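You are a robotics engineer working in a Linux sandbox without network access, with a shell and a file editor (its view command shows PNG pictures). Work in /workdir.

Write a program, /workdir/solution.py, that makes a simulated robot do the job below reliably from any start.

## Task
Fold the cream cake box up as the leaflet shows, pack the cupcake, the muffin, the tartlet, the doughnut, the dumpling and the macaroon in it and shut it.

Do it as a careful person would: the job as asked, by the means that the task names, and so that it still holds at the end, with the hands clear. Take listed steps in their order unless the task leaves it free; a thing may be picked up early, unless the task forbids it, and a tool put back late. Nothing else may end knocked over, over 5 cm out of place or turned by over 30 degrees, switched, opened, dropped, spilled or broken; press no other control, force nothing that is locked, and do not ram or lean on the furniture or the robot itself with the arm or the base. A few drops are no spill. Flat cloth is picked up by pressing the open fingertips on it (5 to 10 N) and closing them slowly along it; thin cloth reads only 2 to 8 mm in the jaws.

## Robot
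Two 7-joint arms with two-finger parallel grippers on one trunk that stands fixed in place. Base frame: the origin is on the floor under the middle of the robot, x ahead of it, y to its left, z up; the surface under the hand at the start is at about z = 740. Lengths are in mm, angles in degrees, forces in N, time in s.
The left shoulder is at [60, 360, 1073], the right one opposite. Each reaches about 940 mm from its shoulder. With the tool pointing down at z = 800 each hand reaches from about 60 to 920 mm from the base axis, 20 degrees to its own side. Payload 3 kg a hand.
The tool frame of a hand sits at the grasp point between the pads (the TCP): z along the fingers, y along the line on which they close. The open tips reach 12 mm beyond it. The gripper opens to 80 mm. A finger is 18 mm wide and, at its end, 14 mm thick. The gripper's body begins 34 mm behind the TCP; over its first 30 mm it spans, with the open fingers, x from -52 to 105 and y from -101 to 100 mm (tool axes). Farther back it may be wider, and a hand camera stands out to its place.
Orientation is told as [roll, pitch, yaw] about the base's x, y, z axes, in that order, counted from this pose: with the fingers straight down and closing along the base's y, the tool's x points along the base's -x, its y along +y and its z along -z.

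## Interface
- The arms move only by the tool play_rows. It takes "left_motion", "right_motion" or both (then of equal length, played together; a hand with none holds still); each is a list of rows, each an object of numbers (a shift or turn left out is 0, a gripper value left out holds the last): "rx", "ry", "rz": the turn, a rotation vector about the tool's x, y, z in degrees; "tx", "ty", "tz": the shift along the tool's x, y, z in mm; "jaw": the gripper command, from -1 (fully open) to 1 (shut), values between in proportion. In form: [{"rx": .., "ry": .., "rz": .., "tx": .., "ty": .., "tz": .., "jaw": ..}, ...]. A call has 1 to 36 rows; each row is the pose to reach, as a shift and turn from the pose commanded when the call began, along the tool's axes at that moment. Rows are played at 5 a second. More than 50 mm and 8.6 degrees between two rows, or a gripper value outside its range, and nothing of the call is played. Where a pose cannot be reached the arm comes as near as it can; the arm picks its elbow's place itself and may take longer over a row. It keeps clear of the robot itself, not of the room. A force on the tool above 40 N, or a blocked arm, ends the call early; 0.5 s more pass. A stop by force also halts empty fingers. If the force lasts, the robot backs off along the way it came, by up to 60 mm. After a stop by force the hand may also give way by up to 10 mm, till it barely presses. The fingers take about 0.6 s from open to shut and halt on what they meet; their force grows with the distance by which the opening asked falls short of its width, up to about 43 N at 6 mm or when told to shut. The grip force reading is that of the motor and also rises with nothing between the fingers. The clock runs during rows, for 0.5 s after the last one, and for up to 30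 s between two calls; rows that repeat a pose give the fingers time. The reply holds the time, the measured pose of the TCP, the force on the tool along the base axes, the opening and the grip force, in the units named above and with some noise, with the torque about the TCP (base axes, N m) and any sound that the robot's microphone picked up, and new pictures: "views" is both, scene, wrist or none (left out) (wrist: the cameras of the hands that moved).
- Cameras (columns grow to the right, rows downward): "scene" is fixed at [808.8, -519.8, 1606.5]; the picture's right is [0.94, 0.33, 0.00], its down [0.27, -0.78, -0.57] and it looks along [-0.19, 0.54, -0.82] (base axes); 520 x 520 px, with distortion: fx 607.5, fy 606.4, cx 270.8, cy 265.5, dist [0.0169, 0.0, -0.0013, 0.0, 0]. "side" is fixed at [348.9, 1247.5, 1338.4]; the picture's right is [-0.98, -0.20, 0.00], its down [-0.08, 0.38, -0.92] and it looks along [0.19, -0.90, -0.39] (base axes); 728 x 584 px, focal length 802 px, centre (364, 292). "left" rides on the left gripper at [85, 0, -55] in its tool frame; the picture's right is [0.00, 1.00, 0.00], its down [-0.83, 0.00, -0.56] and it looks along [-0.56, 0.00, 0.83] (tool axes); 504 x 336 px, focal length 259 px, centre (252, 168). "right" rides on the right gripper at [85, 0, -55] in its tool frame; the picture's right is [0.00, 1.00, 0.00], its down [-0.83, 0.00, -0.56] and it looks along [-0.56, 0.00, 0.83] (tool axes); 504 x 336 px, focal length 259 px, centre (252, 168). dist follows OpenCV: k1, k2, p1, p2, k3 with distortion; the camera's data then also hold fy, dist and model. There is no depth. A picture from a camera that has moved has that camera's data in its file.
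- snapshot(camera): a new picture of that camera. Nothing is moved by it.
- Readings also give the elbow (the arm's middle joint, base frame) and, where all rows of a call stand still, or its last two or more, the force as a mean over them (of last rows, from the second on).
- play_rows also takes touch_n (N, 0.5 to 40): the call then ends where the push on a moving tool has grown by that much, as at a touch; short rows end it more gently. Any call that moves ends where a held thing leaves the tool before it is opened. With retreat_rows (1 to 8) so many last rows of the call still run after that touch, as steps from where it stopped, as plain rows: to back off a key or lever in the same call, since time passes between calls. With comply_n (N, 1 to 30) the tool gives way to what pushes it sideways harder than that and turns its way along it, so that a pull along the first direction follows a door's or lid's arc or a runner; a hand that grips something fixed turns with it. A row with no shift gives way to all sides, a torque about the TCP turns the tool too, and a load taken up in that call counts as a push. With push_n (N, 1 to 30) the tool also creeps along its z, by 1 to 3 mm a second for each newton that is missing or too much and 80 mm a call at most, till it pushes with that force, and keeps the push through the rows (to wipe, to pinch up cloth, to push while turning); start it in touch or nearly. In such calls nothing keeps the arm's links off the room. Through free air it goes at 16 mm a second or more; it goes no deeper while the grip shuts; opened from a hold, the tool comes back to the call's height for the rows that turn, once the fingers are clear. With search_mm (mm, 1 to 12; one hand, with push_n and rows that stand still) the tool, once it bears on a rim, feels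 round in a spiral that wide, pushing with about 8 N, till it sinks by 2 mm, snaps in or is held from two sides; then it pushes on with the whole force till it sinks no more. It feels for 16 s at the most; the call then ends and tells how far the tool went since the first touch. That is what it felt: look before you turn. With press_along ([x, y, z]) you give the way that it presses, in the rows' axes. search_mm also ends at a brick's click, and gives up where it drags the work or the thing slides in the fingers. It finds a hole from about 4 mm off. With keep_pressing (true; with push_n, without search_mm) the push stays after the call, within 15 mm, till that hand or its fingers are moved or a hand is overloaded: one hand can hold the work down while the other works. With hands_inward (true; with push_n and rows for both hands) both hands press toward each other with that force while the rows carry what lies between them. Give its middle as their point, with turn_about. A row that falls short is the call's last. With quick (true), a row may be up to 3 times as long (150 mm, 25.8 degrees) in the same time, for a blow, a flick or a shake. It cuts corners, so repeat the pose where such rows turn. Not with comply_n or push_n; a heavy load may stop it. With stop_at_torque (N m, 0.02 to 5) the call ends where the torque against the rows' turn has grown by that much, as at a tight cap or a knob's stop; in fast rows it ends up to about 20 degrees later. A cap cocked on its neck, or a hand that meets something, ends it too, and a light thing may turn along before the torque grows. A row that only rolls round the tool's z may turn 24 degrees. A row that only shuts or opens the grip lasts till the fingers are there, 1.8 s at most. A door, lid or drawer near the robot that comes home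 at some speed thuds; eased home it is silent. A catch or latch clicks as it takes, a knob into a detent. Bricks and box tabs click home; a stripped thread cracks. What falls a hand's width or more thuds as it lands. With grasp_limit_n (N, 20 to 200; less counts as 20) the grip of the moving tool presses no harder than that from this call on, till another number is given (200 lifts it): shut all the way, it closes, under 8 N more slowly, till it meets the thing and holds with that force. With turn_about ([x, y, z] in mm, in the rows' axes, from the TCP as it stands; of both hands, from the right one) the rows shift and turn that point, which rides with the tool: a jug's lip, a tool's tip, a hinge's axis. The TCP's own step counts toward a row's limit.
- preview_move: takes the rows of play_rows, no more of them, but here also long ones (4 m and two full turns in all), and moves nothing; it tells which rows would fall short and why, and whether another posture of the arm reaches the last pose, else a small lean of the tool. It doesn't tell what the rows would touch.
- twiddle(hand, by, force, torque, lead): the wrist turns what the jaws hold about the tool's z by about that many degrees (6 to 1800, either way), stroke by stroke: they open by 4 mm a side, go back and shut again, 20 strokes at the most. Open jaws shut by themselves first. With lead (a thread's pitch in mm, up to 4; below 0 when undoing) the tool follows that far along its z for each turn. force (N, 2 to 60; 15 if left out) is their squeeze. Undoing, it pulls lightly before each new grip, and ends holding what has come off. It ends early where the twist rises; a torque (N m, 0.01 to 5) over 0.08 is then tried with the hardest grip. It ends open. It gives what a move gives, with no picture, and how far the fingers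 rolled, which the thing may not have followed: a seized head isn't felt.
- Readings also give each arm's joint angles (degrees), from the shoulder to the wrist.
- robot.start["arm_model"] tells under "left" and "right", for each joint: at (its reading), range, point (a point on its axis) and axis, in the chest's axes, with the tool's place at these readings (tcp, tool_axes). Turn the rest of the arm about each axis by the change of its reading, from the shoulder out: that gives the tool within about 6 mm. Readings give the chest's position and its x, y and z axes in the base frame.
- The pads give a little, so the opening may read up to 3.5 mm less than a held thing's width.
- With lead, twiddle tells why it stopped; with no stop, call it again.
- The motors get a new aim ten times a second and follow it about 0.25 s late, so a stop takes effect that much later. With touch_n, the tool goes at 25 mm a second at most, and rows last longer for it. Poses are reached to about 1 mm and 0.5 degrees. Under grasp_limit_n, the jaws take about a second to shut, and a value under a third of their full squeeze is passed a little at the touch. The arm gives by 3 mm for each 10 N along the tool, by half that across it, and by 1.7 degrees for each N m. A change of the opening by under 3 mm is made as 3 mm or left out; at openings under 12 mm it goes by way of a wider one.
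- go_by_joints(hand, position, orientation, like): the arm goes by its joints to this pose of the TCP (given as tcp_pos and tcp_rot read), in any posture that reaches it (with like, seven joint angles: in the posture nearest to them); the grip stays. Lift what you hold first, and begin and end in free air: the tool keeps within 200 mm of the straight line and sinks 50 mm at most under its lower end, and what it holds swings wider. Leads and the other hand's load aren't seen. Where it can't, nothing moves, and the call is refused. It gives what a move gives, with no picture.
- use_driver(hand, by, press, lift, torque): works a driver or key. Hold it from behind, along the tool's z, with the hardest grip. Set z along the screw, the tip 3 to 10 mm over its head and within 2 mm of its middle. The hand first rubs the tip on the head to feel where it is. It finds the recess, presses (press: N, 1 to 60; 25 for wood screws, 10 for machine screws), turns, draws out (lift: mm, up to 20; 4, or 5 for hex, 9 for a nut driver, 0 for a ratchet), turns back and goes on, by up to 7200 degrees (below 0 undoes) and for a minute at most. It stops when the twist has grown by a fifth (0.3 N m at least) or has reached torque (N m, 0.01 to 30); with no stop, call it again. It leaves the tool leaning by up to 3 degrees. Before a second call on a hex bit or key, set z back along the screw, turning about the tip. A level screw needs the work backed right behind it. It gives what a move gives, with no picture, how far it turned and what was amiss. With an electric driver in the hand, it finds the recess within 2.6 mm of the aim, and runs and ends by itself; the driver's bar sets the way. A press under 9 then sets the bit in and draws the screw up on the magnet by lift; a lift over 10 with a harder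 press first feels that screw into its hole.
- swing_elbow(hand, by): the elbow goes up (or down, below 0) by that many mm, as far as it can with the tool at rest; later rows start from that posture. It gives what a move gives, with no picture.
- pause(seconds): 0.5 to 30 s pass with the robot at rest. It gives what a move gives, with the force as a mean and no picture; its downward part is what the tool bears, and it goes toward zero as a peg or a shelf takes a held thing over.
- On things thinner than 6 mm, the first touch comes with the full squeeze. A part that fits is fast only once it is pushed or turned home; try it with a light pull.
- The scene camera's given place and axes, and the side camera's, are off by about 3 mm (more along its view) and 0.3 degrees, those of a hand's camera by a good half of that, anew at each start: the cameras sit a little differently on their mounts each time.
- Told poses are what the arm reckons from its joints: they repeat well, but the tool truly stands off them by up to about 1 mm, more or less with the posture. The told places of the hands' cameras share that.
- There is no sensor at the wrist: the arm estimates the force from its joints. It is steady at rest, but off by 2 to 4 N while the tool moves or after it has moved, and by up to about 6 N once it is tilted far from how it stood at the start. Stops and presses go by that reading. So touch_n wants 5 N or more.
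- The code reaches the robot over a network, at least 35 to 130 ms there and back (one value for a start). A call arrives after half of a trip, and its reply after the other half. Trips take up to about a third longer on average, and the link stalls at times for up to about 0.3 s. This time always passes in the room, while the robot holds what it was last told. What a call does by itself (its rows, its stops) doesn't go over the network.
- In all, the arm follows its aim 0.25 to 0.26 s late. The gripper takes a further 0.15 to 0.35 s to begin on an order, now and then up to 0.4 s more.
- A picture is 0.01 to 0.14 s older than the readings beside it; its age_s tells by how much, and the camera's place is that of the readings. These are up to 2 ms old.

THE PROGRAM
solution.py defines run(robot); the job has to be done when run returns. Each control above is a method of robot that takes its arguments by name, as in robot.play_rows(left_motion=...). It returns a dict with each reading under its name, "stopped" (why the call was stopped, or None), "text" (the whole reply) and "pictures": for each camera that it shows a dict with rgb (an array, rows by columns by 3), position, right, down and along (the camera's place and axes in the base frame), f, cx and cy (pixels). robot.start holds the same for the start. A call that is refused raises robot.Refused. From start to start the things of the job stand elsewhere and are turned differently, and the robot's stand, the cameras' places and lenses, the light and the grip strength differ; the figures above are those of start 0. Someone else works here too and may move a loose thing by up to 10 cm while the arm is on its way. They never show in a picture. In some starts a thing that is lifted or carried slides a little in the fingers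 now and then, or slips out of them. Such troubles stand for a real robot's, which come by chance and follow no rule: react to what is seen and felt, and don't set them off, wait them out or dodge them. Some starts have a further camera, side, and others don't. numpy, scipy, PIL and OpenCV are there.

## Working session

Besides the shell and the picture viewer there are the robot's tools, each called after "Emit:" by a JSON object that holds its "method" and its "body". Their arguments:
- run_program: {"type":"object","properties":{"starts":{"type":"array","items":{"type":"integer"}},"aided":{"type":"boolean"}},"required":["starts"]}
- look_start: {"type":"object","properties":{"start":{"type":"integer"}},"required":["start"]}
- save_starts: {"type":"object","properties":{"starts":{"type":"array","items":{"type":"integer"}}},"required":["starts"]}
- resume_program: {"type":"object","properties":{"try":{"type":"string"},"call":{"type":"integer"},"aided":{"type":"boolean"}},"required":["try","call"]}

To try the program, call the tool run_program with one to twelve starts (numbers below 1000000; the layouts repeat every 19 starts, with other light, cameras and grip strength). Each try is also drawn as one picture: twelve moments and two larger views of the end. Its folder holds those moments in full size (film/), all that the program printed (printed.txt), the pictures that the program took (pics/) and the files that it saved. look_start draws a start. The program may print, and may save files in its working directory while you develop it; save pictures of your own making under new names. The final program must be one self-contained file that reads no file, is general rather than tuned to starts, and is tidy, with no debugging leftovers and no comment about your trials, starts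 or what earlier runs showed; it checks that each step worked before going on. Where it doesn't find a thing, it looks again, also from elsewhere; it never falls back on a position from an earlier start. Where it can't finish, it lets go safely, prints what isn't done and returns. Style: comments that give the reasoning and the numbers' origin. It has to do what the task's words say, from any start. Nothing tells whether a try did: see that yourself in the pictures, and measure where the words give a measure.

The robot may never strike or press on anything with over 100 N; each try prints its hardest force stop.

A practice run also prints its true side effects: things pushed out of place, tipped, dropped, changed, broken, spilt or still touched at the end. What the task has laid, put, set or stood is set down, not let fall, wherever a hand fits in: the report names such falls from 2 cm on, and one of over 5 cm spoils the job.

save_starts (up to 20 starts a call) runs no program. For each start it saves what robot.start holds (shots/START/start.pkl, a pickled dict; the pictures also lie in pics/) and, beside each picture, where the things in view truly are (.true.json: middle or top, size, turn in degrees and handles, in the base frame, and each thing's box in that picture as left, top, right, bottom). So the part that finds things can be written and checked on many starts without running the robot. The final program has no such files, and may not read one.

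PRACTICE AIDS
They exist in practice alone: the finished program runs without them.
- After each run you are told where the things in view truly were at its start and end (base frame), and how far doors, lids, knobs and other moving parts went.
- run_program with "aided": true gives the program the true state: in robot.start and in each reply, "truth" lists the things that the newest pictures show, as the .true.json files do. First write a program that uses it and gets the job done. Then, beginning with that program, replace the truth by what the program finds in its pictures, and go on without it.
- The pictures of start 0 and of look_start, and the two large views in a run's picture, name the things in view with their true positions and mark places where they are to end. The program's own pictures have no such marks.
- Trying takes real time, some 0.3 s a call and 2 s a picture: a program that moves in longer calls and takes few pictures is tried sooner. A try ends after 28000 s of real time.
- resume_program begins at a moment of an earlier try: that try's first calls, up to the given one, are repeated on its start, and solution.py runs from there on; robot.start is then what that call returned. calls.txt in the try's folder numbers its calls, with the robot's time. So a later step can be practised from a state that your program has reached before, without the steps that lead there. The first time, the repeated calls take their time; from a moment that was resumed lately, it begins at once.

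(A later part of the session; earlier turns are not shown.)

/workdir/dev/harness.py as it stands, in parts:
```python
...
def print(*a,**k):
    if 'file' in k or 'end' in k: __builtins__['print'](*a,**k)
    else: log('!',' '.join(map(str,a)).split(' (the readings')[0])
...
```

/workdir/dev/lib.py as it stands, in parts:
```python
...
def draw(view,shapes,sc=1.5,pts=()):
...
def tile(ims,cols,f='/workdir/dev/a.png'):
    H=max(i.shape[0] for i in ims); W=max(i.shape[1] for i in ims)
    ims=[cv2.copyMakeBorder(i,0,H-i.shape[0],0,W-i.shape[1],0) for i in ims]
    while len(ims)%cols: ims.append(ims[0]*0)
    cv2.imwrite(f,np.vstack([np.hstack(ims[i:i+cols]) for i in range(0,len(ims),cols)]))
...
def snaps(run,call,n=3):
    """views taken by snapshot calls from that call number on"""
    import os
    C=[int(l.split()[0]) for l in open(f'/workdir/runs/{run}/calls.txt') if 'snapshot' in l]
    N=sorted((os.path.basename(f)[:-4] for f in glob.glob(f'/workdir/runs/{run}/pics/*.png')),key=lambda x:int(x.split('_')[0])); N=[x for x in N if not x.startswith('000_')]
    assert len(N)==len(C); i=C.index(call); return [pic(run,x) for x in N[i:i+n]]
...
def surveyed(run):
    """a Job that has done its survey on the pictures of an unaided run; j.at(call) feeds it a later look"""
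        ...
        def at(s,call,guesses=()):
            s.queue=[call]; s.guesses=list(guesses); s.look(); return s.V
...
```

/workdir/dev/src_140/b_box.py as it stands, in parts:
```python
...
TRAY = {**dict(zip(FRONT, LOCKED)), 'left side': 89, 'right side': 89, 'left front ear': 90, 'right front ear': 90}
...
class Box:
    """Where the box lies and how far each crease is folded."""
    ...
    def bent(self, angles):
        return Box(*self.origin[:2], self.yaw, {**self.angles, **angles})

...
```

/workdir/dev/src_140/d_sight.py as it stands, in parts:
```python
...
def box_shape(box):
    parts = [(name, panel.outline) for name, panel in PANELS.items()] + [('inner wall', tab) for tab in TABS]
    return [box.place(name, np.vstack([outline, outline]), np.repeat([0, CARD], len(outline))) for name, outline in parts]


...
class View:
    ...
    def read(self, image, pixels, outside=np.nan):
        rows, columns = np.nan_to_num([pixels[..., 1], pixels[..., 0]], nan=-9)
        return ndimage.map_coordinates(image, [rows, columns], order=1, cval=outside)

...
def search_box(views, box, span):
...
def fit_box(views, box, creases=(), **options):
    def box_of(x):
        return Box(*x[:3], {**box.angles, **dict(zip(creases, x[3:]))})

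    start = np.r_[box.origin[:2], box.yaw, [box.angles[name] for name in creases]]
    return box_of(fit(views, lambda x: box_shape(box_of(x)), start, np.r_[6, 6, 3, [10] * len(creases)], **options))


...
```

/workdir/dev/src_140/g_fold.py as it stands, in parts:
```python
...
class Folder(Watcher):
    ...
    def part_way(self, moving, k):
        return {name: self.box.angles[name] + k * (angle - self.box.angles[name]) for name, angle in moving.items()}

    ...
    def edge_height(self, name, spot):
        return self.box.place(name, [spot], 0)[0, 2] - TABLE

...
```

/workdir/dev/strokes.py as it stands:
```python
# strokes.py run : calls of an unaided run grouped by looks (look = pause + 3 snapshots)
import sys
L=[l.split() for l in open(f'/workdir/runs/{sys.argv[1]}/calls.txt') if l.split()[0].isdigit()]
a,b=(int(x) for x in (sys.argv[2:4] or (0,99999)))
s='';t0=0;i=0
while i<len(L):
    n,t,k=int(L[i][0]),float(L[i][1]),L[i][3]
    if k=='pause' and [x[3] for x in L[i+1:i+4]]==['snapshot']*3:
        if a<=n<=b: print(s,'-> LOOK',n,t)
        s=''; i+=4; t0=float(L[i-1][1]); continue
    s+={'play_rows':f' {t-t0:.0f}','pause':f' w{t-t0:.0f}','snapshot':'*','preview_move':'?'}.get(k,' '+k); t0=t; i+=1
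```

```bash
cd /workdir; ls runs/145_start422 | head -30; cat runs/145_start422/printed.txt | cut -c1-260; python3 dev/strokes.py 145_start422 | cut -c1-220
```

```text
calls.txt
film
film.png
pics
printed.txt
solution.py
Setback: a pose was out of reach
Setback: stopped in row 5 (left hand): the force on the tool passed its limit at 40 N (the readings are from after the stop); the commanded pose is now the measured one
Setback: a pose was out of reach
Looking again: the arms were in a tangle
Setback: stopped in row 4 (left hand): the force on the tool passed its limit at 44 N (the readings are from after the stop); the commanded pose is now the measured one
Setback: stopped in row 4 (left hand): the force on the tool passed its limit at 51 N (the readings are from after the stop); the commanded pose is now the measured one
Setback: stopped in row 4 (left hand): the force on the tool passed its limit at 48 N (the readings are from after the stop); the commanded pose is now the measured one
Setback: stopped in row 4 (left hand): the force on the tool passed its limit at 49 N (the readings are from after the stop); the commanded pose is now the measured one
Not done, since the lid does not stay shut: shutting the lid
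? 3 3 -> LOOK 4 10.5
? 4 4 -> LOOK 11 19.7
? 3? 4** 6? 2 4 -> LOOK 25 49.8
???? 4 3? 3 1** 3 2 1 1 1 3 w4 2 1 2?? 4 5 -> LOOK 54 94.8
?????????????????????????????????????? 4 3? 3 1** 3 2 1 1 4 2? 4 4 -> LOOK 112 138.2
?????????????????????????????????????????????? 4 3? 3 1** 3 1 1 1 1 2 1 5 w4 2 1 2? 4 4 -> LOOK 184 193.4
?? 4 4? 3 1** 8 1 1?? 4 5 -> LOOK 204 230.6
?? 4 3? 3 1** 8 4 2 w6 2 2? 4 4 -> LOOK 226 278.8
???????????? 5 4? 3 1** 8 5 1 w6 2 2? 5 4 -> LOOK 258 332.8
?? 3 3? 3 1** 2 6 w5 1 2? 3 3 -> LOOK 279 370.3
?? 3 3? 3 1** 2 6 w5 2 2? 4 3 -> LOOK 300 408.6
?? 4 3??????????? 3 3? 3 1** 2 5 2?????????? 1 3 go_by_joints go_by_joints? 4 5 -> LOOK 346 470.3
?? 3 3? 3 1** 2 4 w5 1 2? 3 3 -> LOOK 367 506.8
?? 3 3? 3 1** 2 6 w5 1 2? 4 3 -> LOOK 388 550.1
?? 6 4? 3 1** 3 2 1 3 w4 2 1 2? 4 6 -> LOOK 412 597.6
?? 3 4? 3 1** 3 1 1 3 w4 2 1 2? 4 4 -> LOOK 436 639.6
?? 3 3? 3 1** 2 4 2 1 2 1 1 1 1 2 1 1 1 1 2 3 4 3 2 4 2? 4 4 -> LOOK 473 704.2
?? 8 3? 3 1** 3 8 1 2 2? 7 4 -> LOOK 494 751.2
?? 6 3? 3 1** 2 1 1 2 2 4 w4 2 1 2? 4 4 -> LOOK 520 796.9
?? 4 3? 3 1** 3 7 w5 2 2 2? 3 4 -> LOOK 542 839.0
?? 7 3? 3 1** 3 8 1 2 2? 7 4 -> LOOK 563 883.9
?? 5 3? 3 1** 2 1 1 1 2 2 3 w4 2 1 2? 3 4 -> LOOK 590 928.9
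?? 3 3? 3 1** 4 7 w5 2 2 2? 3 4 -> LOOK 612 972.0
?? 3 4? 3 1** 3 1 1 2 1 3 w4 2 1 2? 4 4 -> LOOK 638 1016.4
?? 5 3? 3 1** 3 8 2 2 2? 3 4 -> LOOK 659 1058.0
?? 3 7? 2 1** 1 2 5 w1 4 2? 7 3 -> LOOK 681 1099.5
?? 5 3? 3 1** 3 8 2 3 2? 3 4 -> LOOK 702 1141.6
?? 3 6? 2 1** 1 2 5 w1 4 2? 7 3 -> LOOK 724 1182.3
?? 3 2 w1** 2 w1** 3 4 w1 w1 w1 3 w1 w1 w1 2* 5*** 2 3? 2 4 -> LOOK 759 1229.6
?? 2 3 w1** 2 w1** 3 3 w1 w1 w1 3 w1 w1 w1 2* 4*** 2 3? 2 4 -> LOOK 794 1276.1
?? 2 3 w1** 2 w1** 3 3 w1 w1 w1 3 w1 w1 w1 2* 5*** 2 3? 2 4 -> LOOK 829 1323.0
?? 2 3 w1** 2 w1** 3 3 w1 w1 w1 2* 5*** 2 3? 2 4 -> LOOK 860 1363.7
?? 2 3 w1** 1 w1** 3 4 w1 w1 w1 3 w1 w1 w1 2* 6*** 2 3? 2 4 -> LOOK 895 1411.5
?? 2 4 w1** 1 w1** 3 3 w1 w1 w1 3 w1 w1 w1 2* 7*** 3 4? 2 4 -> LOOK 930 1462.0
?? 3 6? 2 1** 1 2 6 w4 4 2? 8 4 -> LOOK 952 1507.1
?? 3 6? 2 1** 1 2 5 w5 4 2? 7 4 -> LOOK 974 1551.4
?? 3 6? 2 1** 1 2 5 w5 4 2? 7 4 -> LOOK 996 1595.4
?? 4 4** 1 5 1 1 5 1? 4 3 -> LOOK 1015 1629.0
?? 4 4** 1 5 1 2 5 1? 4 3 -> LOOK 1034 1662.8
?? 4 4** 1 5 1 1 5 1? 4 4 -> LOOK 1053 1696.5
?? 4 4** 1 5 1 2 5 1? 4 3 -> LOOK 1072 1730.5
```

```bash
cd /workdir; cat src/i_shut.py; cat dev/lib.py dev/again.py
```

```text
# ---------------------------------------------------------------------------- shutting
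# Back wall, lid and the fingers' reach under the lid, as the two rise together under a light push.
RISE = np.array([(0, 0, 3), (5, 5, 5), (12, 10, 8), (18, 13, 11), (26, 14, 14), (35, 14, 17), (45, 12, 20), (75, 12, 20),
                 (88, 14, 20), (90, 25, 20), (90, 60, 20)], float)


def lid_at(box, back, lid):
    return box.bent({'back wall': back, 'lid': lid})


def scoop(box, along, slope, clear=0.0):
    """Shut fingers, leaning back, behind the front edge of a lid that has risen by `slope` degrees in all."""
    back, lid, bite = (np.interp(slope, RISE[:, :2].sum(1), column) for column in RISE.T)
    box, R = lid_at(box, back, lid), upright(box.yaw + 90, 45)
    _, ray, inward = box.frame('lid')[0].T
    lip = box.place('lid', [(along, 263.5)], 0)[0] + bite * (R[:, 2] if R[:, 2] @ inward < 0 else -ray)
    return Pose(lip + clear * box.heading(90) - R @ [np.copysign(HALF_FINGER, R[:, 0] @ inward), 0, TIP], R, 0)


def astride(box, flip, back, lid):
    """One fingertip on the lid, 62 mm from its crease, and the other behind the back wall."""
    slope = 180 - back - lid
    roll = min(36, slope + 14)
    (c, s), behind = cos_sin(roll), box.heading(90)
    across, down = s * UP - c * behind, -s * behind - c * UP
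    R = np.column_stack([np.cross(flip * across, down), flip * across, down])
    spot = lid_at(box, back, lid).place('lid', [(0, 119.7 + 62)], -FINGER / 2 * abs(cos_sin(slope - roll)[1]))[0]
    return Pose(spot - TIP * down - (32 + FINGER / 2) * across, R, 64)


def from_the_front(box, v, z, pitch, opening):
    """A hand that leans away from the lid, with the leading edge of its fingertips at that place."""
    R = upright(box.yaw + 90, -pitch)
    return Pose(box.point(0, v, z) - R @ [-HALF_FINGER, 0, TIP], R, opening)


class Shutter(Packer):
    def raise_lid(self, peak, seconds):
        """Stands the back wall up with the lid, till that slopes by `peak` degrees, and lets them spring back."""
        if self.edge_height('lid', (0, 263.5)) < 20:        # too low for the fingertips to get under it
            return self.lift_by_wing(56, 22)
        first = max(7, self.box.slope() - 3)
        strokes = [Option('left', [hovering(scoop(self.box, u, first, 40))]
                          + [scoop(self.box, u, *at) for at in ((first, 40), (57, 0), (peak, 0))], abs(u) / 30, u) for u in (0, -30, 30)]
        holds = [Option('right', [pose, hovering(pose)], 0, (u, -74)) for u in (0, -20, -40, 20) for pitch in (0, -20, -40)
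                 for pose in [tip_at(self.box.point(u, -74, 46), upright(self.box.yaw + 90, pitch), 0)]]
        u = self.set_up(strokes, {'back wall': 88, 'lid': peak - 95}, lambda a, b: abs(a.how - b.how[0]) / 40, holds).how
        self.guesses += [{'back wall': back, 'lid': lid} for back in (35, 45, 55) for lid in (5, 15, 25)]
        self.move('left', [scoop(self.box, u, first, 40)] * 2, 20)
        self.move('left', [scoop(self.box, u, first)], 5)
        self.move('left', [scoop(self.box, u, slope) for slope in np.arange(peak, first, -4)[::-1]], 15)
        self.wait(seconds)
        self.move('left', [scoop(self.box, u, slope) for slope in np.linspace(peak, 0.38 * peak, 14)]
                  + [scoop(self.box, u, 0.38 * peak, 50)], 25)

    def shut_lid(self):
        """The left hand brings the lid down. The right one first keeps the box from sliding away."""
        now, behind = (self.box.angles['back wall'], self.box.angles['lid']), self.box.heading(90)
        room = 75 + 3 * max(0, 62 - self.box.slope())        # for the palm to come down behind the lid's far end
        for flip in (-1, 1):
            first, stop = shifted(astride(self.box, flip, *now), room * behind), from_the_front(self.box, -95, 39, 40, 70)
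            legs = self.legs({'left': first, 'right': stop})
            if legs and self.rehearse(legs + [('left', [astride(self.box, flip, 90, 75)])]):
                break
        else:
            raise Setback('the hands found no room at the lid')
        self.follow(legs)
        self.confirm('right')
        box = self.box
        self.guesses = [{'back wall': back, 'lid': lid, 'lid flap': flap} for back in (45, 58, 70, 88)
                        for lid, flap in ((20, 45), (35, 45), (45, 65), (58, 65), (75, 75), (92, 88))]
        self.box = box.bent(self.guesses[-1])
        try:
            self.move('right', [from_the_front(box, -79, 39, 40, 70)], 6)
            self.move('left', [shifted(astride(box, flip, *now), 45 * behind)]
                      + [astride(box, flip, *np.maximum(at, now)) for at in ((65, 35), (80, 40), (90, 42), (90, 50), (90, 57))], 12)
            self.move('right', [from_the_front(box, -119, 39, 40, 70)], 20)
            self.move('left', [astride(box, flip, 90, lid) for lid in (66, 70, 75)], 6)
            self.tuck_flap(box, flip)
        finally:
            # The left hand leaves first, since a lid that springs back against it pushes the box away.
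            self.move('left', [shifted(self.aim['left'], 60 * UP + k * behind) for k in (20, 140)], 8)
            self.move('right', [shifted(self.aim['right'], -45 * behind)], 15)

    def tuck_flap(self, box, flip):
        """The right hand bends the flap in and guides it past the front wall like a shoehorn."""
        def span():
            a, b = self.pose('left'), self.pose('right')
            return (a.p + a.R @ [0, -flip * a.w / 2, TIP] - b.p - b.R @ [-HALF_FINGER, 0, TIP]) @ box.heading(90)

        self.move('right', [from_the_front(box, -110, 50, 10, 0)], 20)
        self.move('right', [from_the_front(box, -66, 50, 10, 0)], 3.5)
        # The flap's end has to be 6 mm inside the inner wall, which is 150 mm from the back of the box.
        for _ in range(3):
            if span() > 144.5:
                self.move('right', [shifted(self.aim['right'], min(span() - 143.3, 12) * box.heading(90))], 3)
        # Card that slides under loaded fingertips jerks unless it goes very slowly.
        self.move('left', [astride(box, flip, 90, lid) for lid in (80, 84, 87)], 1)
        self.move('right', [from_the_front(box, -90, 50, 18, 0)], 8)
        self.move('left', [astride(box, flip, 90, 94)], 1.2)
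        self.wait(5)
import glob,pickle,json,time,sys
exec(''.join(open(f).read() for f in sorted(glob.glob('/workdir/src/[a-y]_*.py'))))
np.set_printoptions(suppress=True,linewidth=200,precision=1)
def draw(view,shapes,sc=1.5,pts=()):
    im=cv2.resize(np.ascontiguousarray(np.asarray(view.picture['rgb'])[...,::-1]),None,fx=sc,fy=sc,interpolation=cv2.INTER_CUBIC)
    for sh in shapes:
        px=view.project(np.vstack(sh)); mix,P,out=view.silhouette(sh,px); e=view.edges(P,out,3)
        for q,x in zip(P,e): cv2.circle(im,tuple(int(round(v)) for v in (q+.5)*sc-.5),1,(255,0,0) if abs(x)<1.2 else (0,0,255),-1)
    for p in pts:
        for q in view.project(p):
            if np.isfinite(q).all(): cv2.circle(im,tuple(int(round(v)) for v in (q+.5)*sc-.5),1,(255,0,255),-1)
    return im
def tile(ims,cols,f='/workdir/dev/a.png'):
    H=max(i.shape[0] for i in ims); W=max(i.shape[1] for i in ims)
    ims=[cv2.copyMakeBorder(i,0,H-i.shape[0],0,W-i.shape[1],0) for i in ims]
    while len(ims)%cols: ims.append(ims[0]*0)
    cv2.imwrite(f,np.vstack([np.hstack(ims[i:i+cols]) for i in range(0,len(ims),cols)]))
def shot(n,cams=('scene','left','right')):
    s=pickle.load(open(f'/workdir/shots/{n}/start.pkl','rb')); T={t['name']:t for c in('scene','side','left','right') for t in json.load(open(f'/workdir/shots/{n}/pics/000_{c}.true.json'))['things']}
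    return [View(c,s['pictures'][c],np.zeros(6)) for c in cams],T,s
FOOD=('cupcake','muffin','tartlet','doughnut','dumpling','macaroon')
def load(run,v):
    d=pickle.load(open(f'/workdir/runs/{run}/v{v:03}.pkl','rb')); st=d['state']
    class R:
        Refused=KeyError
        start=dict(st['reply'],arm_model=st['arm_model'])
        def preview_move(s,**k): return {'text':''}
    s=Job(R()); s.aim={h:Pose(*p) for h,p in st['aim'].items()}; s.box=Box(*st['box']); s.__dict__.update(st['keep'])
    return s,[View(n,p,s.mounts[n]) for n,p in d['pics'].items()],d['T']
def pic(run,name):
    p=json.load(open(f'/workdir/runs/{run}/pics/{name}.json')); p['rgb']=cv2.imread(f'/workdir/runs/{run}/pics/{name}.png')[...,::-1]; p['position']=np.array(p['position'])
    return View(name.split('_')[1],p,np.zeros(6))
def snaps(run,call,n=3):
    """views taken by snapshot calls from that call number on"""
    import os
    C=[int(l.split()[0]) for l in open(f'/workdir/runs/{run}/calls.txt') if 'snapshot' in l]
    N=sorted((os.path.basename(f)[:-4] for f in glob.glob(f'/workdir/runs/{run}/pics/*.png')),key=lambda x:int(x.split('_')[0])); N=[x for x in N if not x.startswith('000_')]
    assert len(N)==len(C); i=C.index(call); return [pic(run,x) for x in N[i:i+n]]
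def looks(run):
    L=[l.split() for l in open(f'/workdir/runs/{run}/calls.txt') if l.split()[0].isdigit()]
    return [int(L[i][0]) for i in range(len(L)) if L[i][3]=='pause' and [x[3] for x in L[i+1:i+4]]==['snapshot']*3]
def surveyed(run):
    """a Job that has done its survey on the pictures of an unaided run; j.at(call) feeds it a later look"""
    n=int(run.split('start')[1]); st=pickle.load(open(f'/workdir/shots/{n%19}/start.pkl','rb'))
    st['pictures']={c:pic(run,'000_'+c).picture for c in CAMERAS}
    class R:
        Refused=KeyError; start=st
        def preview_move(s,**k): return {'text':''}
    class J(Job):
        def look_from(s,g):
            V=snaps(run,s.queue.pop(0)+1) if s.queue else s.V
            for v in V: v.mount=s.mounts[v.name]
            s.V=V; return list(V)
        def at(s,call,guesses=()):
            s.queue=[call]; s.guesses=list(guesses); s.look(); return s.V
    j=J(R()); j.queue=looks(run)[:2]; j.survey(); return j
# again.py "run call x,y,yaw {angles} steps" ... : dev build that resumes unaided runs at a look's pause; the survey is redone offline
import base64,os
exec(open('/workdir/dev/lib.py').read())
src=''.join(open(f).read() for f in sorted(glob.glob('/workdir/src/[a-y]_*.py'))); A=[]
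LONG={(''.join(w[0] for w in k.split()).upper() if ' ' in k else k):k for k in PANELS}
EARS=dict(LS=83,RS=83,LFE=73,RFE=73,LBE=80,RBE=80); LOCK=dict(EARS,LS=89,RS=89,LFE=90,RFE=90,FW=90,WT=85,IW=95)
for a in sys.argv[1:]:
    r,c,p,ang,steps=a.split(' ',4); f=f'/tmp/sv_{r}.pkl'
    if not os.path.exists(f):
        j=surveyed(r); pickle.dump(({k:getattr(j,k) for k in ('mounts','table','leaflet','loose','boxed','things')},j.robot.start['arm_model']),open(f,'wb'))
    keep,arm=pickle.load(open(f,'rb'))
    t=[float(l.split()[1]) for l in open(f'/workdir/runs/{r}/calls.txt') if l.split()[0]==c][0]
    A.append((dict(t=t,aim={},box=(*eval(p),{**Box(0,0,0).angles,**{LONG[k]:v for k,v in eval(ang).items()}}),keep=keep,holder=None,arm_model=arm),steps.split(';')))
s='\nimport pickle,base64\nALL=pickle.loads(base64.b64decode(%r))\n'%base64.b64encode(pickle.dumps(A))
extra=open('/workdir/dev/extra.py').read() if os.path.exists('/workdir/dev/extra.py') else ''
open('/workdir/solution.py','w').write(src+s+open('/workdir/dev/harness.py').read()+extra+'''
def run(robot):
    global STATE
    STATE,steps=min(ALL,key=lambda a:abs(a[0]['t']-robot.start['time_s']))
    d=Dev(robot); d.aim={h:d.pose(h) for h in HANDS}; d.keep_looking(d.look); d.mark('again')
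    for step in steps:
        try: eval(step,dict(globals(),d=d))
        except (Unfinished,Setback) as e: print('UNFINISHED',e)
''')
```

View /workdir/runs/145_start422/film.png

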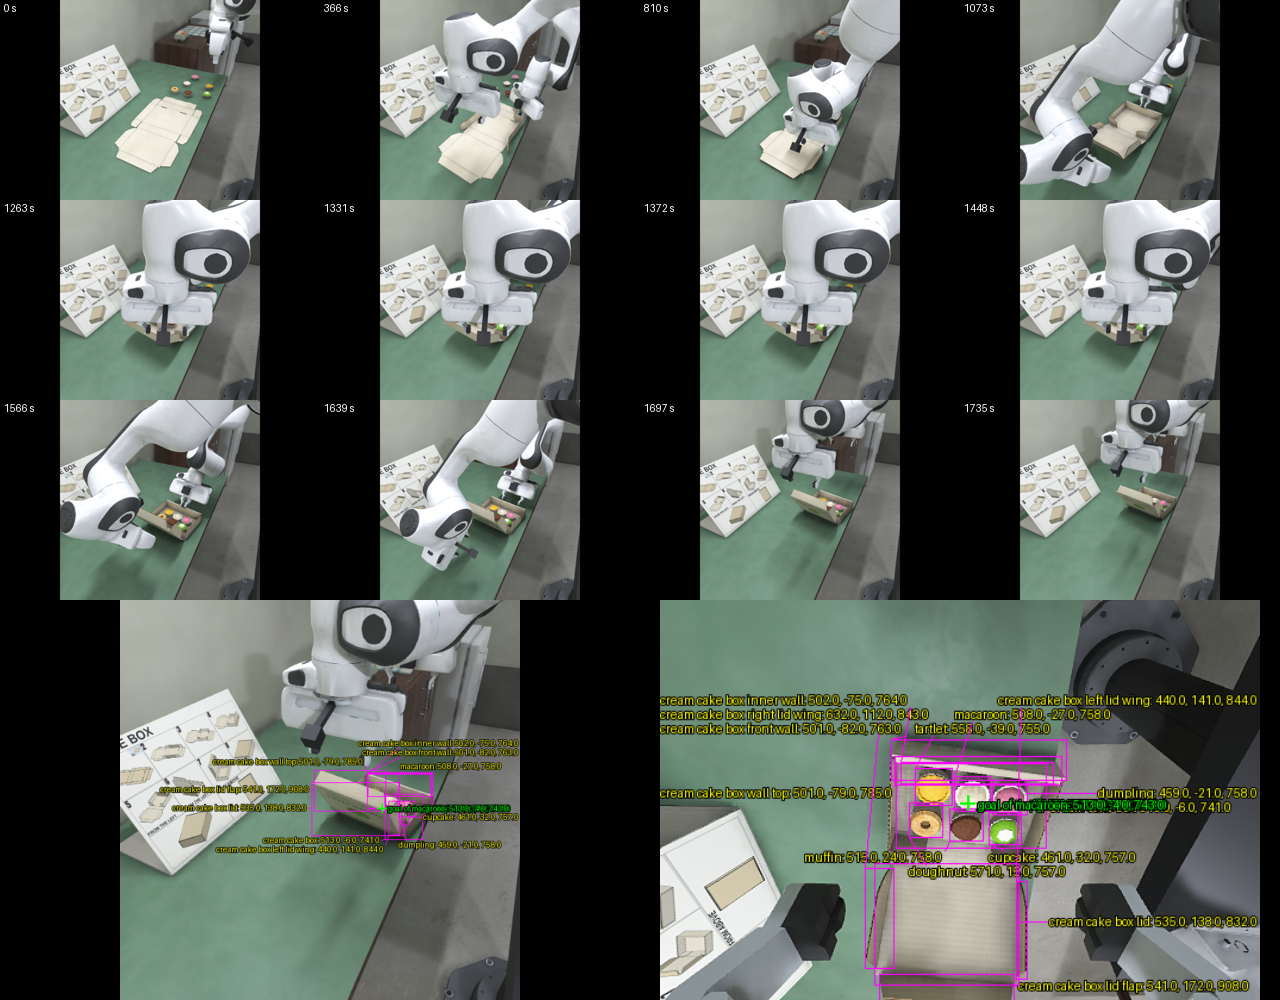

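```bash
cd /workdir; sed -n 495,660p runs/145_start422/calls.txt | grep -v preview | cut -c1-200 | head -150
```

```text
495 751.2 s snapshot
496 751.4 s snapshot
497 751.4 s snapshot
500 759.3 s play_rows
501 762.2 s play_rows
503 765.4 s play_rows
504 766.8 s play_rows
505 766.9 s snapshot
506 767.0 s snapshot
507 769.3 s play_rows
508 770.7 s play_rows
509 771.9 s play_rows
510 773.5 s play_rows
511 775.6 s play_rows
512 779.5 s play_rows
513 783.0 s pause
514 784.8 s play_rows
515 785.6 s play_rows
516 787.4 s play_rows
518 791.4 s play_rows
519 795.8 s play_rows
520 796.9 s pause
521 796.9 s snapshot
522 797.0 s snapshot
523 797.1 s snapshot
526 802.6 s play_rows
527 805.4 s play_rows
529 808.7 s play_rows
530 810.1 s play_rows
531 810.2 s snapshot
532 810.3 s snapshot
533 813.7 s play_rows
534 821.1 s play_rows
535 825.7 s pause
536 827.8 s play_rows
537 829.6 s play_rows
538 831.4 s play_rows
540 834.3 s play_rows
541 837.9 s play_rows
542 839.0 s pause
543 839.1 s snapshot
544 839.2 s snapshot
545 839.3 s snapshot
548 847.9 s play_rows
549 851.3 s play_rows
551 854.6 s play_rows
552 855.6 s play_rows
553 855.7 s snapshot
554 855.8 s snapshot
555 858.9 s play_rows
556 866.7 s play_rows
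557 868.1 s play_rows
558 870.3 s play_rows
559 871.9 s play_rows
561 879.0 s play_rows
562 882.8 s play_rows
563 883.9 s pause
564 884.0 s snapshot
565 884.1 s snapshot
566 884.2 s snapshot
569 891.4 s play_rows
570 894.5 s play_rows
572 897.8 s play_rows
573 899.0 s play_rows
574 899.1 s snapshot
575 899.1 s snapshot
576 901.4 s play_rows
577 902.8 s play_rows
578 903.8 s play_rows
579 904.6 s play_rows
580 906.4 s play_rows
581 908.6 s play_rows
582 912.0 s play_rows
583 915.6 s pause
584 917.4 s play_rows
585 918.1 s play_rows
586 919.9 s play_rows
588 923.5 s play_rows
589 927.9 s play_rows
590 928.9 s pause
591 929.0 s snapshot
592 929.1 s snapshot
593 929.2 s snapshot
596 934.8 s play_rows
597 937.8 s play_rows
599 941.0 s play_rows
600 942.4 s play_rows
601 942.5 s snapshot
602 942.6 s snapshot
603 946.1 s play_rows
604 953.5 s play_rows
605 958.1 s pause
606 960.4 s play_rows
607 962.2 s play_rows
608 964.0 s play_rows
610 967.3 s play_rows
611 970.9 s play_rows
612 972.0 s pause
613 972.0 s snapshot
614 972.1 s snapshot
615 972.2 s snapshot
618 977.5 s play_rows
619 981.9 s play_rows
621 985.1 s play_rows
622 986.5 s play_rows
623 986.6 s snapshot
624 986.7 s snapshot
625 990.0 s play_rows
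626 991.4 s play_rows
627 992.6 s play_rows
628 994.2 s play_rows
629 995.6 s play_rows
630 999.0 s play_rows
631 1002.5 s pause
632 1004.5 s play_rows
633 1005.3 s play_rows
634 1007.1 s play_rows
636 1011.7 s play_rows
637 1015.3 s play_rows
638 1016.4 s pause
639 1016.5 s snapshot
640 1016.6 s snapshot
641 1016.7 s snapshot
644 1024.6 s play_rows
645 1027.4 s play_rows
647 1030.7 s play_rows
648 1032.1 s play_rows
649 1032.2 s snapshot
650 1032.3 s snapshot
651 1035.5 s play_rows
652 1043.3 s play_rows
653 1045.7 s play_rows
654 1048.0 s play_rows
655 1049.8 s play_rows
657 1052.5 s play_rows
658 1056.9 s play_rows
659 1058.0 s pause
660 1058.1 s snapshot
```

```bash
cd /workdir; cat src/f_look.py
```

```text
# ---------------------------------------------------------------------------- keeping track
CAMERAS = ('scene',) + HANDS               # the side camera isn't always there


class Watcher(Planner):
    """Looks where everything is and how far the creases are folded."""

    def __init__(self, robot):
        super().__init__(robot)
        self.mounts = {name: np.zeros(6) for name in CAMERAS}
        self.table = None
        self.leaflet = np.zeros((0, 3))
        self.loose = []                     # pastries on the table
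        self.boxed = []                     # pastries in the box
        self.vacant = []                    # where a hand has gone for one in vain
        self.guesses = []                   # what the last stroke may have made of the creases
        self.doubted = None                 # the box as it was thought to lie at the last alarm
        self.holder = None

    def views(self, *names):
        return [View(name, self.robot.snapshot(camera=name)['pictures'][name], self.mounts[name]) for name in names]

    def let_go(self):
        for hand in HANDS:
            if 0 < self.aim[hand].w < 24:   # a stroke was cut short while it pinched the card
                self.move(hand, [self.aim[hand]._replace(w=34)] * 4)
        if self.holder:
            hand, self.holder = self.holder.hand, None
            here = self.pose(hand)._replace(w=self.aim[hand].w)
            self.move(hand, [here, shifted(here, 8 * UP)], 4)

    def look_from(self, goals):
        legs = self.legs(goals) or self.legs(goals, pinch=9) or self.legs(goals, pinch=20)
        if legs is None:
            self.unwind()
            raise Setback('the arms were in a tangle')
        self.follow(legs)
        self.wait(0.5)
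        for hand in goals:
            self.reckon_anew(hand)
        return self.views('scene', *goals)

    def look_out(self):
        """Both hands draw back over the ends of the box and look along it, so that no camera's sight is barred."""
        self.let_go()
        middle = self.box.point(0, 30, 300 if self.box.angles['back wall'] > 30 else 235)
        return self.look_from({'left': Pose(middle + [0, 200, 0], upright(-90), 80),
                               'right': Pose(middle + [0, -230, 0], upright(90), 80)})

    def look_round(self, reach):
        """Pictures from high up, `reach` mm ahead of the shoulders, that take in the whole table."""
        return self.look_from({hand: Pose(np.array([arm.shoulder[0] + reach, 0.8 * arm.shoulder[1], TABLE + 330]), upright(0), 80)
                               for hand, arm in self.arms.items()})

    def survey(self):
        """Finds everything. The flat blank also serves as a target that shows how the cameras sit."""
        def blank_in(views):
            # From afar, the blank's two ends look much alike.
            both = [fit_box(views, search_box(views, Box(570, 100, yaw), (280, 400, 88))) for yaw in (0, 180)]
            return max(both, key=lambda box: agreement(views, box_shape(box), 4))

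        views = [View(name, self.robot.start['pictures'][name], self.mounts[name]) for name in CAMERAS]
        self.box = blank_in(views)
        self.note_leaflet(views)
        views = views[1:] + self.look_round(300)[1:] + self.look_out()
        self.box = fit_box(views, blank_in(views), mounts=True)
        if not borne_out(views, box_shape(self.box)):
            raise Setback('the blank is not to be seen')
        self.note_leaflet(views)
        self.table = find_table(views)
        self.note_pastries(views)

    def note_leaflet(self, views):
        self.things = self.leaflet = placed(board(np.linspace(0, 1, 16), np.linspace(-1, 1, 22)), *find_leaflet(views, self.box))

    def pastries_in(self, views):
        card = [self.box.place(name, k * along_outline(panel.outline, 10) + (1 - k) * panel.outline.mean(0))
                for name, panel in PANELS.items() for k in (1, 0.7, 0.4, 0.1)]
        return find_pastries(views, np.vstack(card + [self.leaflet]), self.loose, self.vacant)

    def note_pastries(self, views):
        self.loose = self.pastries_in(views)[:PASTRIES - len(self.boxed)]
        self.avoid(self.loose + self.boxed)

    def strike_off(self, views):
        """Forgets the pastries that are seen to be gone, and tells how many they were."""
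        count = len(self.loose)
        self.loose = [p for p in self.loose if bare_share(views, placed(circle(14, 15), *p)) < 0.3]
        self.avoid(self.loose + self.boxed)
        return count - len(self.loose)

    def avoid(self, pastries):
        self.things = np.vstack([self.leaflet] + [pastry_shape(*p)[0] for p in pastries])

    def look(self):
        """Brings all that is known up to date after a stroke."""
        def shape_at(box):
            best = max((box.bent(guess) for guess in self.guesses + [{}]), key=lambda b: agreement(views, box_shape(b), 6))
            return fit_box(views, best, [name for name, angle in best.angles.items()
                                         if name in moved and ('ear' not in name or angle < 25)])

        moved = {name for guess in self.guesses for name in guess}
        moved |= {PANELS[name].parent for name in moved if 'ear' in name}
        views = self.look_out()
        afresh = fit_box(views, search_box(views, self.box, (160, 160, 48)))
        box = max((shape_at(shape_at(x)) for x in (self.box, afresh)), key=lambda x: agreement(views, box_shape(x), 3))
        if not borne_out(views, box_shape(box)):
            raise Setback('the box is not to be made out')
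        ears = {name for guess in self.guesses for name, angle in guess.items() if 'ear' in name and angle >= 25}
        self.box = box.bent({name: ear_angle(views[1:], box, name) for name in ears})
        if box.angles['front wall'] > 80:
            # The wall stays up only with the inner wall tucked down, which also sets the sides and front ears.
            self.box = self.box.bent(TRAY)
            if box.slope() < 60 or len(self.boxed) < PASTRIES:
                self.boxed = find_boxed(views[1:], box)
        self.guesses = []
        self.strike_off(views)
        if len(self.loose + self.boxed) < PASTRIES and 25 < box.slope() < 60:
            # In bright light the floor glares so that a pale pastry is lost on it. A hand close above shades it.
            close = self.look_from({'left': Pose(box.point(0, 0, 100), upright(box.yaw - 90), 80)})
            self.boxed = find_boxed(views[1:] + close[1:], box)
        # Seen at a slant, anything tall may pass for a pastry, so missing ones are sought from above.
        for reach in (300, 480):
            if len(self.loose + self.boxed) < PASTRIES:
                views += self.look_round(reach)
                self.note_pastries(views)
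        if self.box.slope() > 160:
            self.look_along_lid()

    def look_along_lid(self):
        """From above, a lid that is a finger's width ajar looks shut. From low behind, it then tops the front wall."""
        views = self.look_from({'left': Pose(self.box.point(0, 230, 100), upright(self.box.yaw - 90, -20), 80)})[1:]
        boxes = [self.box.bent({'back wall': 88, 'lid': lid, 'lid flap': 85}) for lid in range(70, 95)]
        scores = np.array([agreement(views, box_shape(box)) for box in boxes])
        self.box = boxes[np.flatnonzero(scores > scores.max() - 8)[-1]]

    def confirm(self, *hands):
        """A last, close look before a hand sets to work, in case the box has been moved meanwhile."""
        def shift(box):
            return np.linalg.norm(box.bent(self.box.angles).rim() - self.box.rim(), axis=1).max()

        views = self.views('scene', *hands)
        box = fit_box(views, self.box)
        # The arms hide much of the box, so this look may be 10 mm off, or mislead altogether. It is
        # not heeded if the full look after its last alarm has found the box in its old place.
        misleading, self.doubted = self.doubted and shift(self.doubted) < 5, None
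        if not misleading and (shift(box) > 12 or not borne_out(views, box_shape(box), 7)):
            self.doubted = self.box
            raise Setback('the box seems to have been moved')
        return views
```

```bash
cd /workdir; cat > /tmp/w.py <<'E'
exec(open('/workdir/dev/lib.py').read())
r='145_start422'
ims=[]
for c in (612,638,659,681,702,724,930,974,996):
    V=snaps(r,c+1)
    v=[x for x in V if x.name=='left'][0]
    im=np.ascontiguousarray(np.asarray(v.picture['rgb'])[...,::-1]); cv2.putText(im,str(c),(5,20),0,0.7,(0,0,255),2); ims.append(im)
tile(ims,3)
E
python3 /tmp/w.py
```

```text
(no output)
```

View /workdir/dev/a.png

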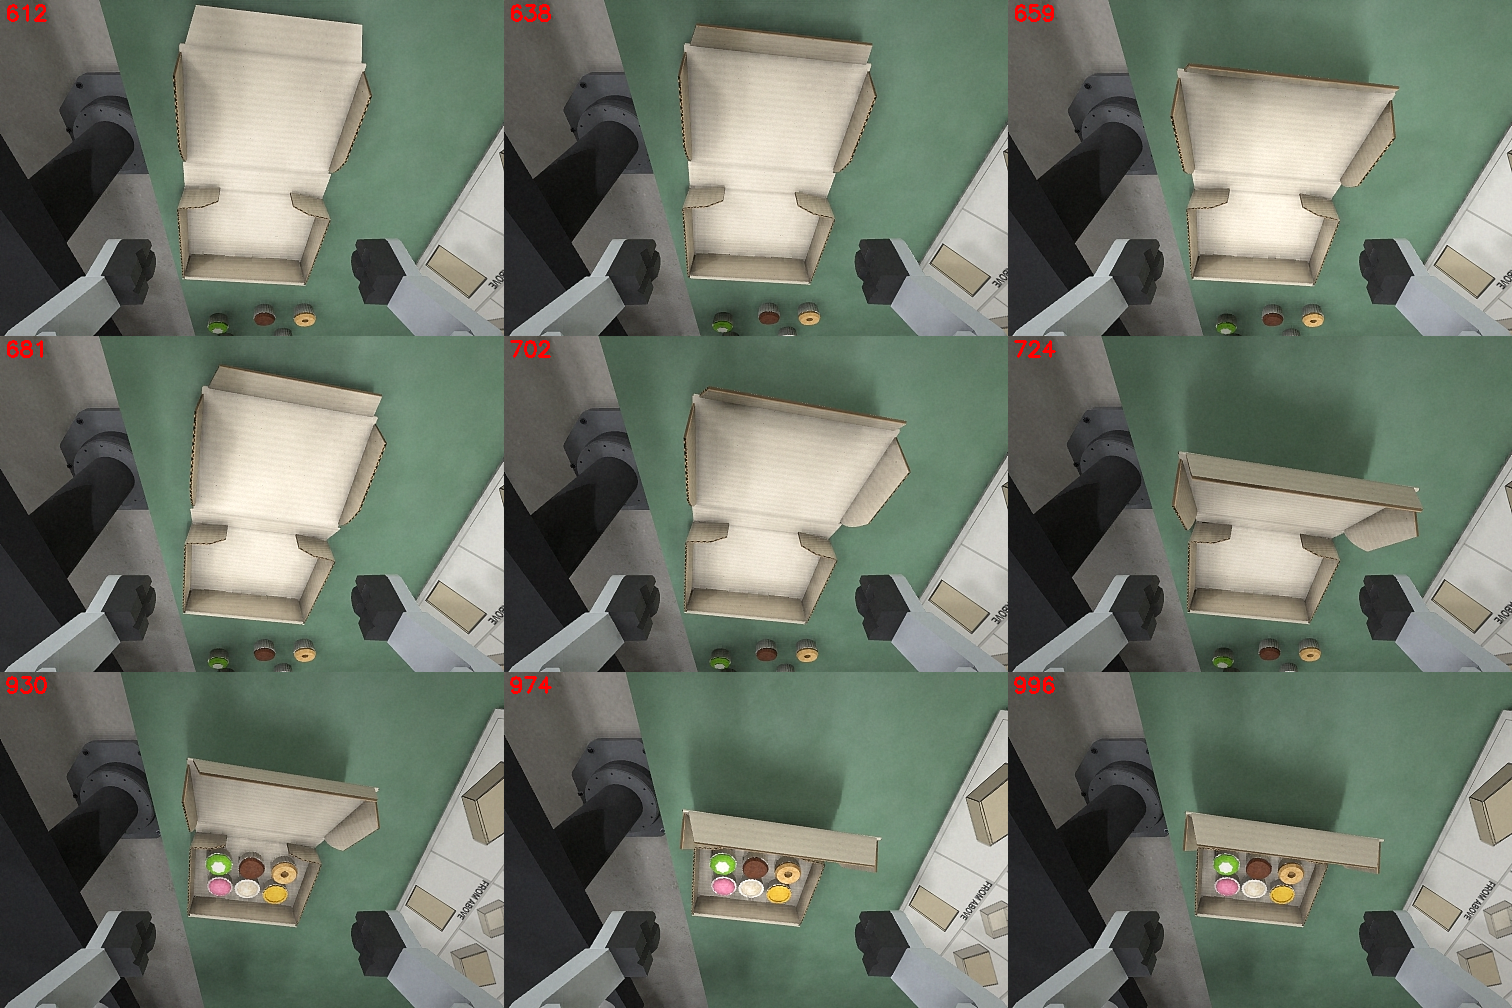

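```bash
cd /workdir; cat > /tmp/w.py <<'E'
exec(open('/workdir/dev/lib.py').read())
r='145_start422'
j=surveyed(r)
print(j.box.origin,j.box.yaw)
LOCK=dict(TRAY); LOCK.update({'left back ear':80,'right back ear':80,'left lid wing':90,'right lid wing':90})
box=j.box.bent(LOCK)
for c,g in ((612,{'lid flap':0}),(638,{'lid flap':45}),(659,{'back wall':20}),(681,{'back wall':8,'lid':-5}),(702,{'back wall':22,'lid':0}),(724,{'back wall':40,'lid':5}),(930,{'back wall':40,'lid':5}),(974,{'back wall':45,'lid':10}),(996,{})):
    V=snaps(r,c+1)
    for v in V: v.mount=j.mounts[v.name]
    box=box.bent(g)
    box=fit_box(V,search_box(V,box,(100,100,30)))
    for _ in range(3): box=fit_box(V,box,['back wall','lid','lid flap','left lid wing','right lid wing'])
    print(c,box.origin,round(box.yaw,1),{k:round(box.angles[k],1) for k in ['back wall','lid','lid flap','left lid wing','right lid wing']})
E
python3 /tmp/w.py; sed -n 659,725p runs/145_start422/calls.txt | grep -v preview | cut -c1-250
```

```text
[583.1 149.4 740. ] -0.3715005732178878
612 [534.5 162.5 740. ] -5.7 {'back wall': np.float64(1.9), 'lid': np.float64(0.8), 'lid flap': np.float64(-2.5), 'left lid wing': np.float64(92.6), 'right lid wing': np.float64(89.6)}
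638 [534.8 162.1 740. ] -5.9 {'back wall': np.float64(0.8), 'lid': np.float64(1.8), 'lid flap': np.float64(49.2), 'left lid wing': np.float64(91.4), 'right lid wing': np.float64(88.6)}
659 [535.6 161.9 740. ] -6.1 {'back wall': np.float64(17.6), 'lid': np.float64(2.3), 'lid flap': np.float64(48.7), 'left lid wing': np.float64(89.3), 'right lid wing': np.float64(89.0)}
681 [539.1 157.9 740. ] -9.5 {'back wall': np.float64(27.3), 'lid': np.float64(-35.3), 'lid flap': np.float64(52.5), 'left lid wing': np.float64(89.2), 'right lid wing': np.float64(88.1)}
702 [540.3 157.4 740. ] -9.5 {'back wall': np.float64(20.7), 'lid': np.float64(-5.7), 'lid flap': np.float64(76.9), 'left lid wing': np.float64(89.8), 'right lid wing': np.float64(72.1)}
724 [540.5 155.8 740. ] -9.5 {'back wall': np.float64(34.1), 'lid': np.float64(2.2), 'lid flap': np.float64(158.4), 'left lid wing': np.float64(89.1), 'right lid wing': np.float64(72.6)}
930 [540.4 156.1 740. ] -9.5 {'back wall': np.float64(33.9), 'lid': np.float64(2.5), 'lid flap': np.float64(166.5), 'left lid wing': np.float64(88.9), 'right lid wing': np.float64(72.1)}
974 [540.2 155.3 740. ] -9.4 {'back wall': np.float64(44.8), 'lid': np.float64(8.2), 'lid flap': np.float64(166.4), 'left lid wing': np.float64(90.0), 'right lid wing': np.float64(72.3)}
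996 [539.9 154.5 740. ] -9.4 {'back wall': np.float64(44.6), 'lid': np.float64(9.0), 'lid flap': np.float64(168.0), 'left lid wing': np.float64(89.3), 'right lid wing': np.float64(72.5)}
659 1058.0 s pause
660 1058.1 s snapshot
661 1058.2 s snapshot
662 1058.3 s snapshot
665 1062.8 s play_rows
666 1069.8 s play_rows
668 1071.7 s play_rows
669 1072.8 s play_rows
670 1072.9 s snapshot
671 1073.0 s snapshot
672 1074.3 s play_rows
673 1076.5 s play_rows
674 1081.5 s play_rows
675 1082.5 s pause
676 1086.5 s play_rows
677 1088.4 s play_rows
679 1095.2 s play_rows
680 1098.4 s play_rows
681 1099.5 s pause
682 1099.5 s snapshot
683 1099.7 s snapshot
684 1099.7 s snapshot
687 1108.3 s play_rows
688 1110.9 s play_rows
690 1114.2 s play_rows
691 1115.5 s play_rows
692 1115.6 s snapshot
693 1115.7 s snapshot
694 1118.9 s play_rows
695 1126.7 s play_rows
696 1129.1 s play_rows
697 1131.8 s play_rows
698 1133.6 s play_rows
700 1136.3 s play_rows
701 1140.5 s play_rows
702 1141.6 s pause
703 1141.7 s snapshot
704 1141.8 s snapshot
705 1141.8 s snapshot
708 1146.2 s play_rows
709 1152.4 s play_rows
711 1154.3 s play_rows
712 1155.5 s play_rows
713 1155.6 s snapshot
714 1155.7 s snapshot
715 1157.1 s play_rows
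716 1159.3 s play_rows
717 1164.5 s play_rows
718 1165.6 s pause
719 1169.5 s play_rows
720 1171.1 s play_rows
722 1177.9 s play_rows
723 1181.2 s play_rows
724 1182.3 s pause
725 1182.4 s snapshot
```

```bash
cd /workdir; ls runs/145_start422/film; cat src/c_arm.py | sed -n 1,400p | grep -n "def \|^class " 
```

```text
00_0s.png
01_366s.png
02_810s.png
03_1073s.png
04_1263s.png
05_1331s.png
06_1372s.png
07_1448s.png
08_1566s.png
09_1639s.png
10_1697s.png
11_1735s.png
19:def hand_boxes(opening, fingers=True):
30:def hand_skin(opening):
38:def hand_points(pose):
42:def hand_gap(pose, points, fingers=True):
53:def lean_and_yaw(R):
60:class Arm:
63:    def __init__(self, start, hand):
72:    def forward(self, q):
82:    def easy_yaw(self, p):
86:    def twist(self, pose):
89:    def yaw(self, pose):
93:    def carried(self, pose, p):
97:    def solve(self, poses, joints):
125:    def give(self, p, force):
131:def arm_gap(a, b):
138:def told(base, poses):
149:class Motion:
152:    def __init__(self, robot):
159:    def pose(self, hand):
163:    def force(self, hand):
166:    def solve(self, hand, poses):
169:    def rows(self, hand, way, step=45, start=None, degrees=7):
184:    def braked(self, hand, rows):
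197:    def play(self, ways, step=45, **options):
213:    def rehearse(self, legs):
224:    def reckon_anew(self, hand):
230:    def take(self, reply, moved=()):
243:    def move(self, hand, way, step=45, **options):
246:    def wait(self, seconds):
```

```bash
cd /workdir; cat > /tmp/w.py <<'E'
exec(open('/workdir/dev/lib.py').read())
r='145_start422'
j=surveyed(r)
LOCK=dict(TRAY); LOCK.update({'left back ear':80,'right back ear':80,'left lid wing':92,'right lid wing':89.6,'back wall':1.9,'lid':0.8})
j.box=Box(534.5,162.5,-5.7).bent(LOCK)
K=['back wall','lid','lid flap','left lid wing','right lid wing']
def pw(m): return [j.part_way(m,k) for k in np.linspace(.08,1,12)]
ims=[]
def go(c,g):
    V=j.at(c,g); b=j.box
    print(c,b.origin,round(b.yaw,1),{k:round(float(b.angles[k]),1) for k in K},'edge',j.edge_height('lid',(0,263.5)))
    ims.extend(draw(v,[box_shape(b)],1) for v in V[:3])
go(638,pw({'lid flap':75,'back wall':0,'lid':0})); ims.clear()
LW=lambda: pw({'back wall':22})+[{'back wall': angle, 'lid': 0} for angle in range(10, 30, 2)]
RL=lambda: pw({'back wall':88,'lid':7})+[{'back wall': back, 'lid': lid} for back in (35, 45, 55) for lid in (5, 15, 25)]
go(659,LW()); b=j.box
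C=snaps(r,670,2)
go(681,RL()); b2=j.box
C2=snaps(r,692,2)
ims+= [draw(v,[box_shape(b)],1) for v in C]+[draw(C2[1],[box_shape(b2)],1)]
tile(ims,3)
go(702,LW()); go(724,RL())
E
python3 /tmp/w.py
```

```text
638 [534.8 162.1 740. ] -5.9 {'back wall': 2.2, 'lid': 0.2, 'lid flap': 49.3, 'left lid wing': 92.0, 'right lid wing': 89.6} edge 7.639429649555609
659 [535.5 162.1 740. ] -6.0 {'back wall': 19.9, 'lid': -0.6, 'lid flap': 49.3, 'left lid wing': 92.0, 'right lid wing': 89.6} edge 62.42497006155395
681 [539.1 157.8 740. ] -9.4 {'back wall': 29.5, 'lid': -37.2, 'lid flap': 49.3, 'left lid wing': 92.0, 'right lid wing': 89.6} edge 2.1613500474862803
702 [540.3 157.5 740. ] -9.3 {'back wall': 20.1, 'lid': -4.6, 'lid flap': 49.3, 'left lid wing': 92.0, 'right lid wing': 89.6} edge 53.42600368467663
724 [540.4 155.9 740. ] -9.4 {'back wall': 35.4, 'lid': 0.6, 'lid flap': 49.3, 'left lid wing': 92.0, 'right lid wing': 89.6} edge 109.7982150331203
```

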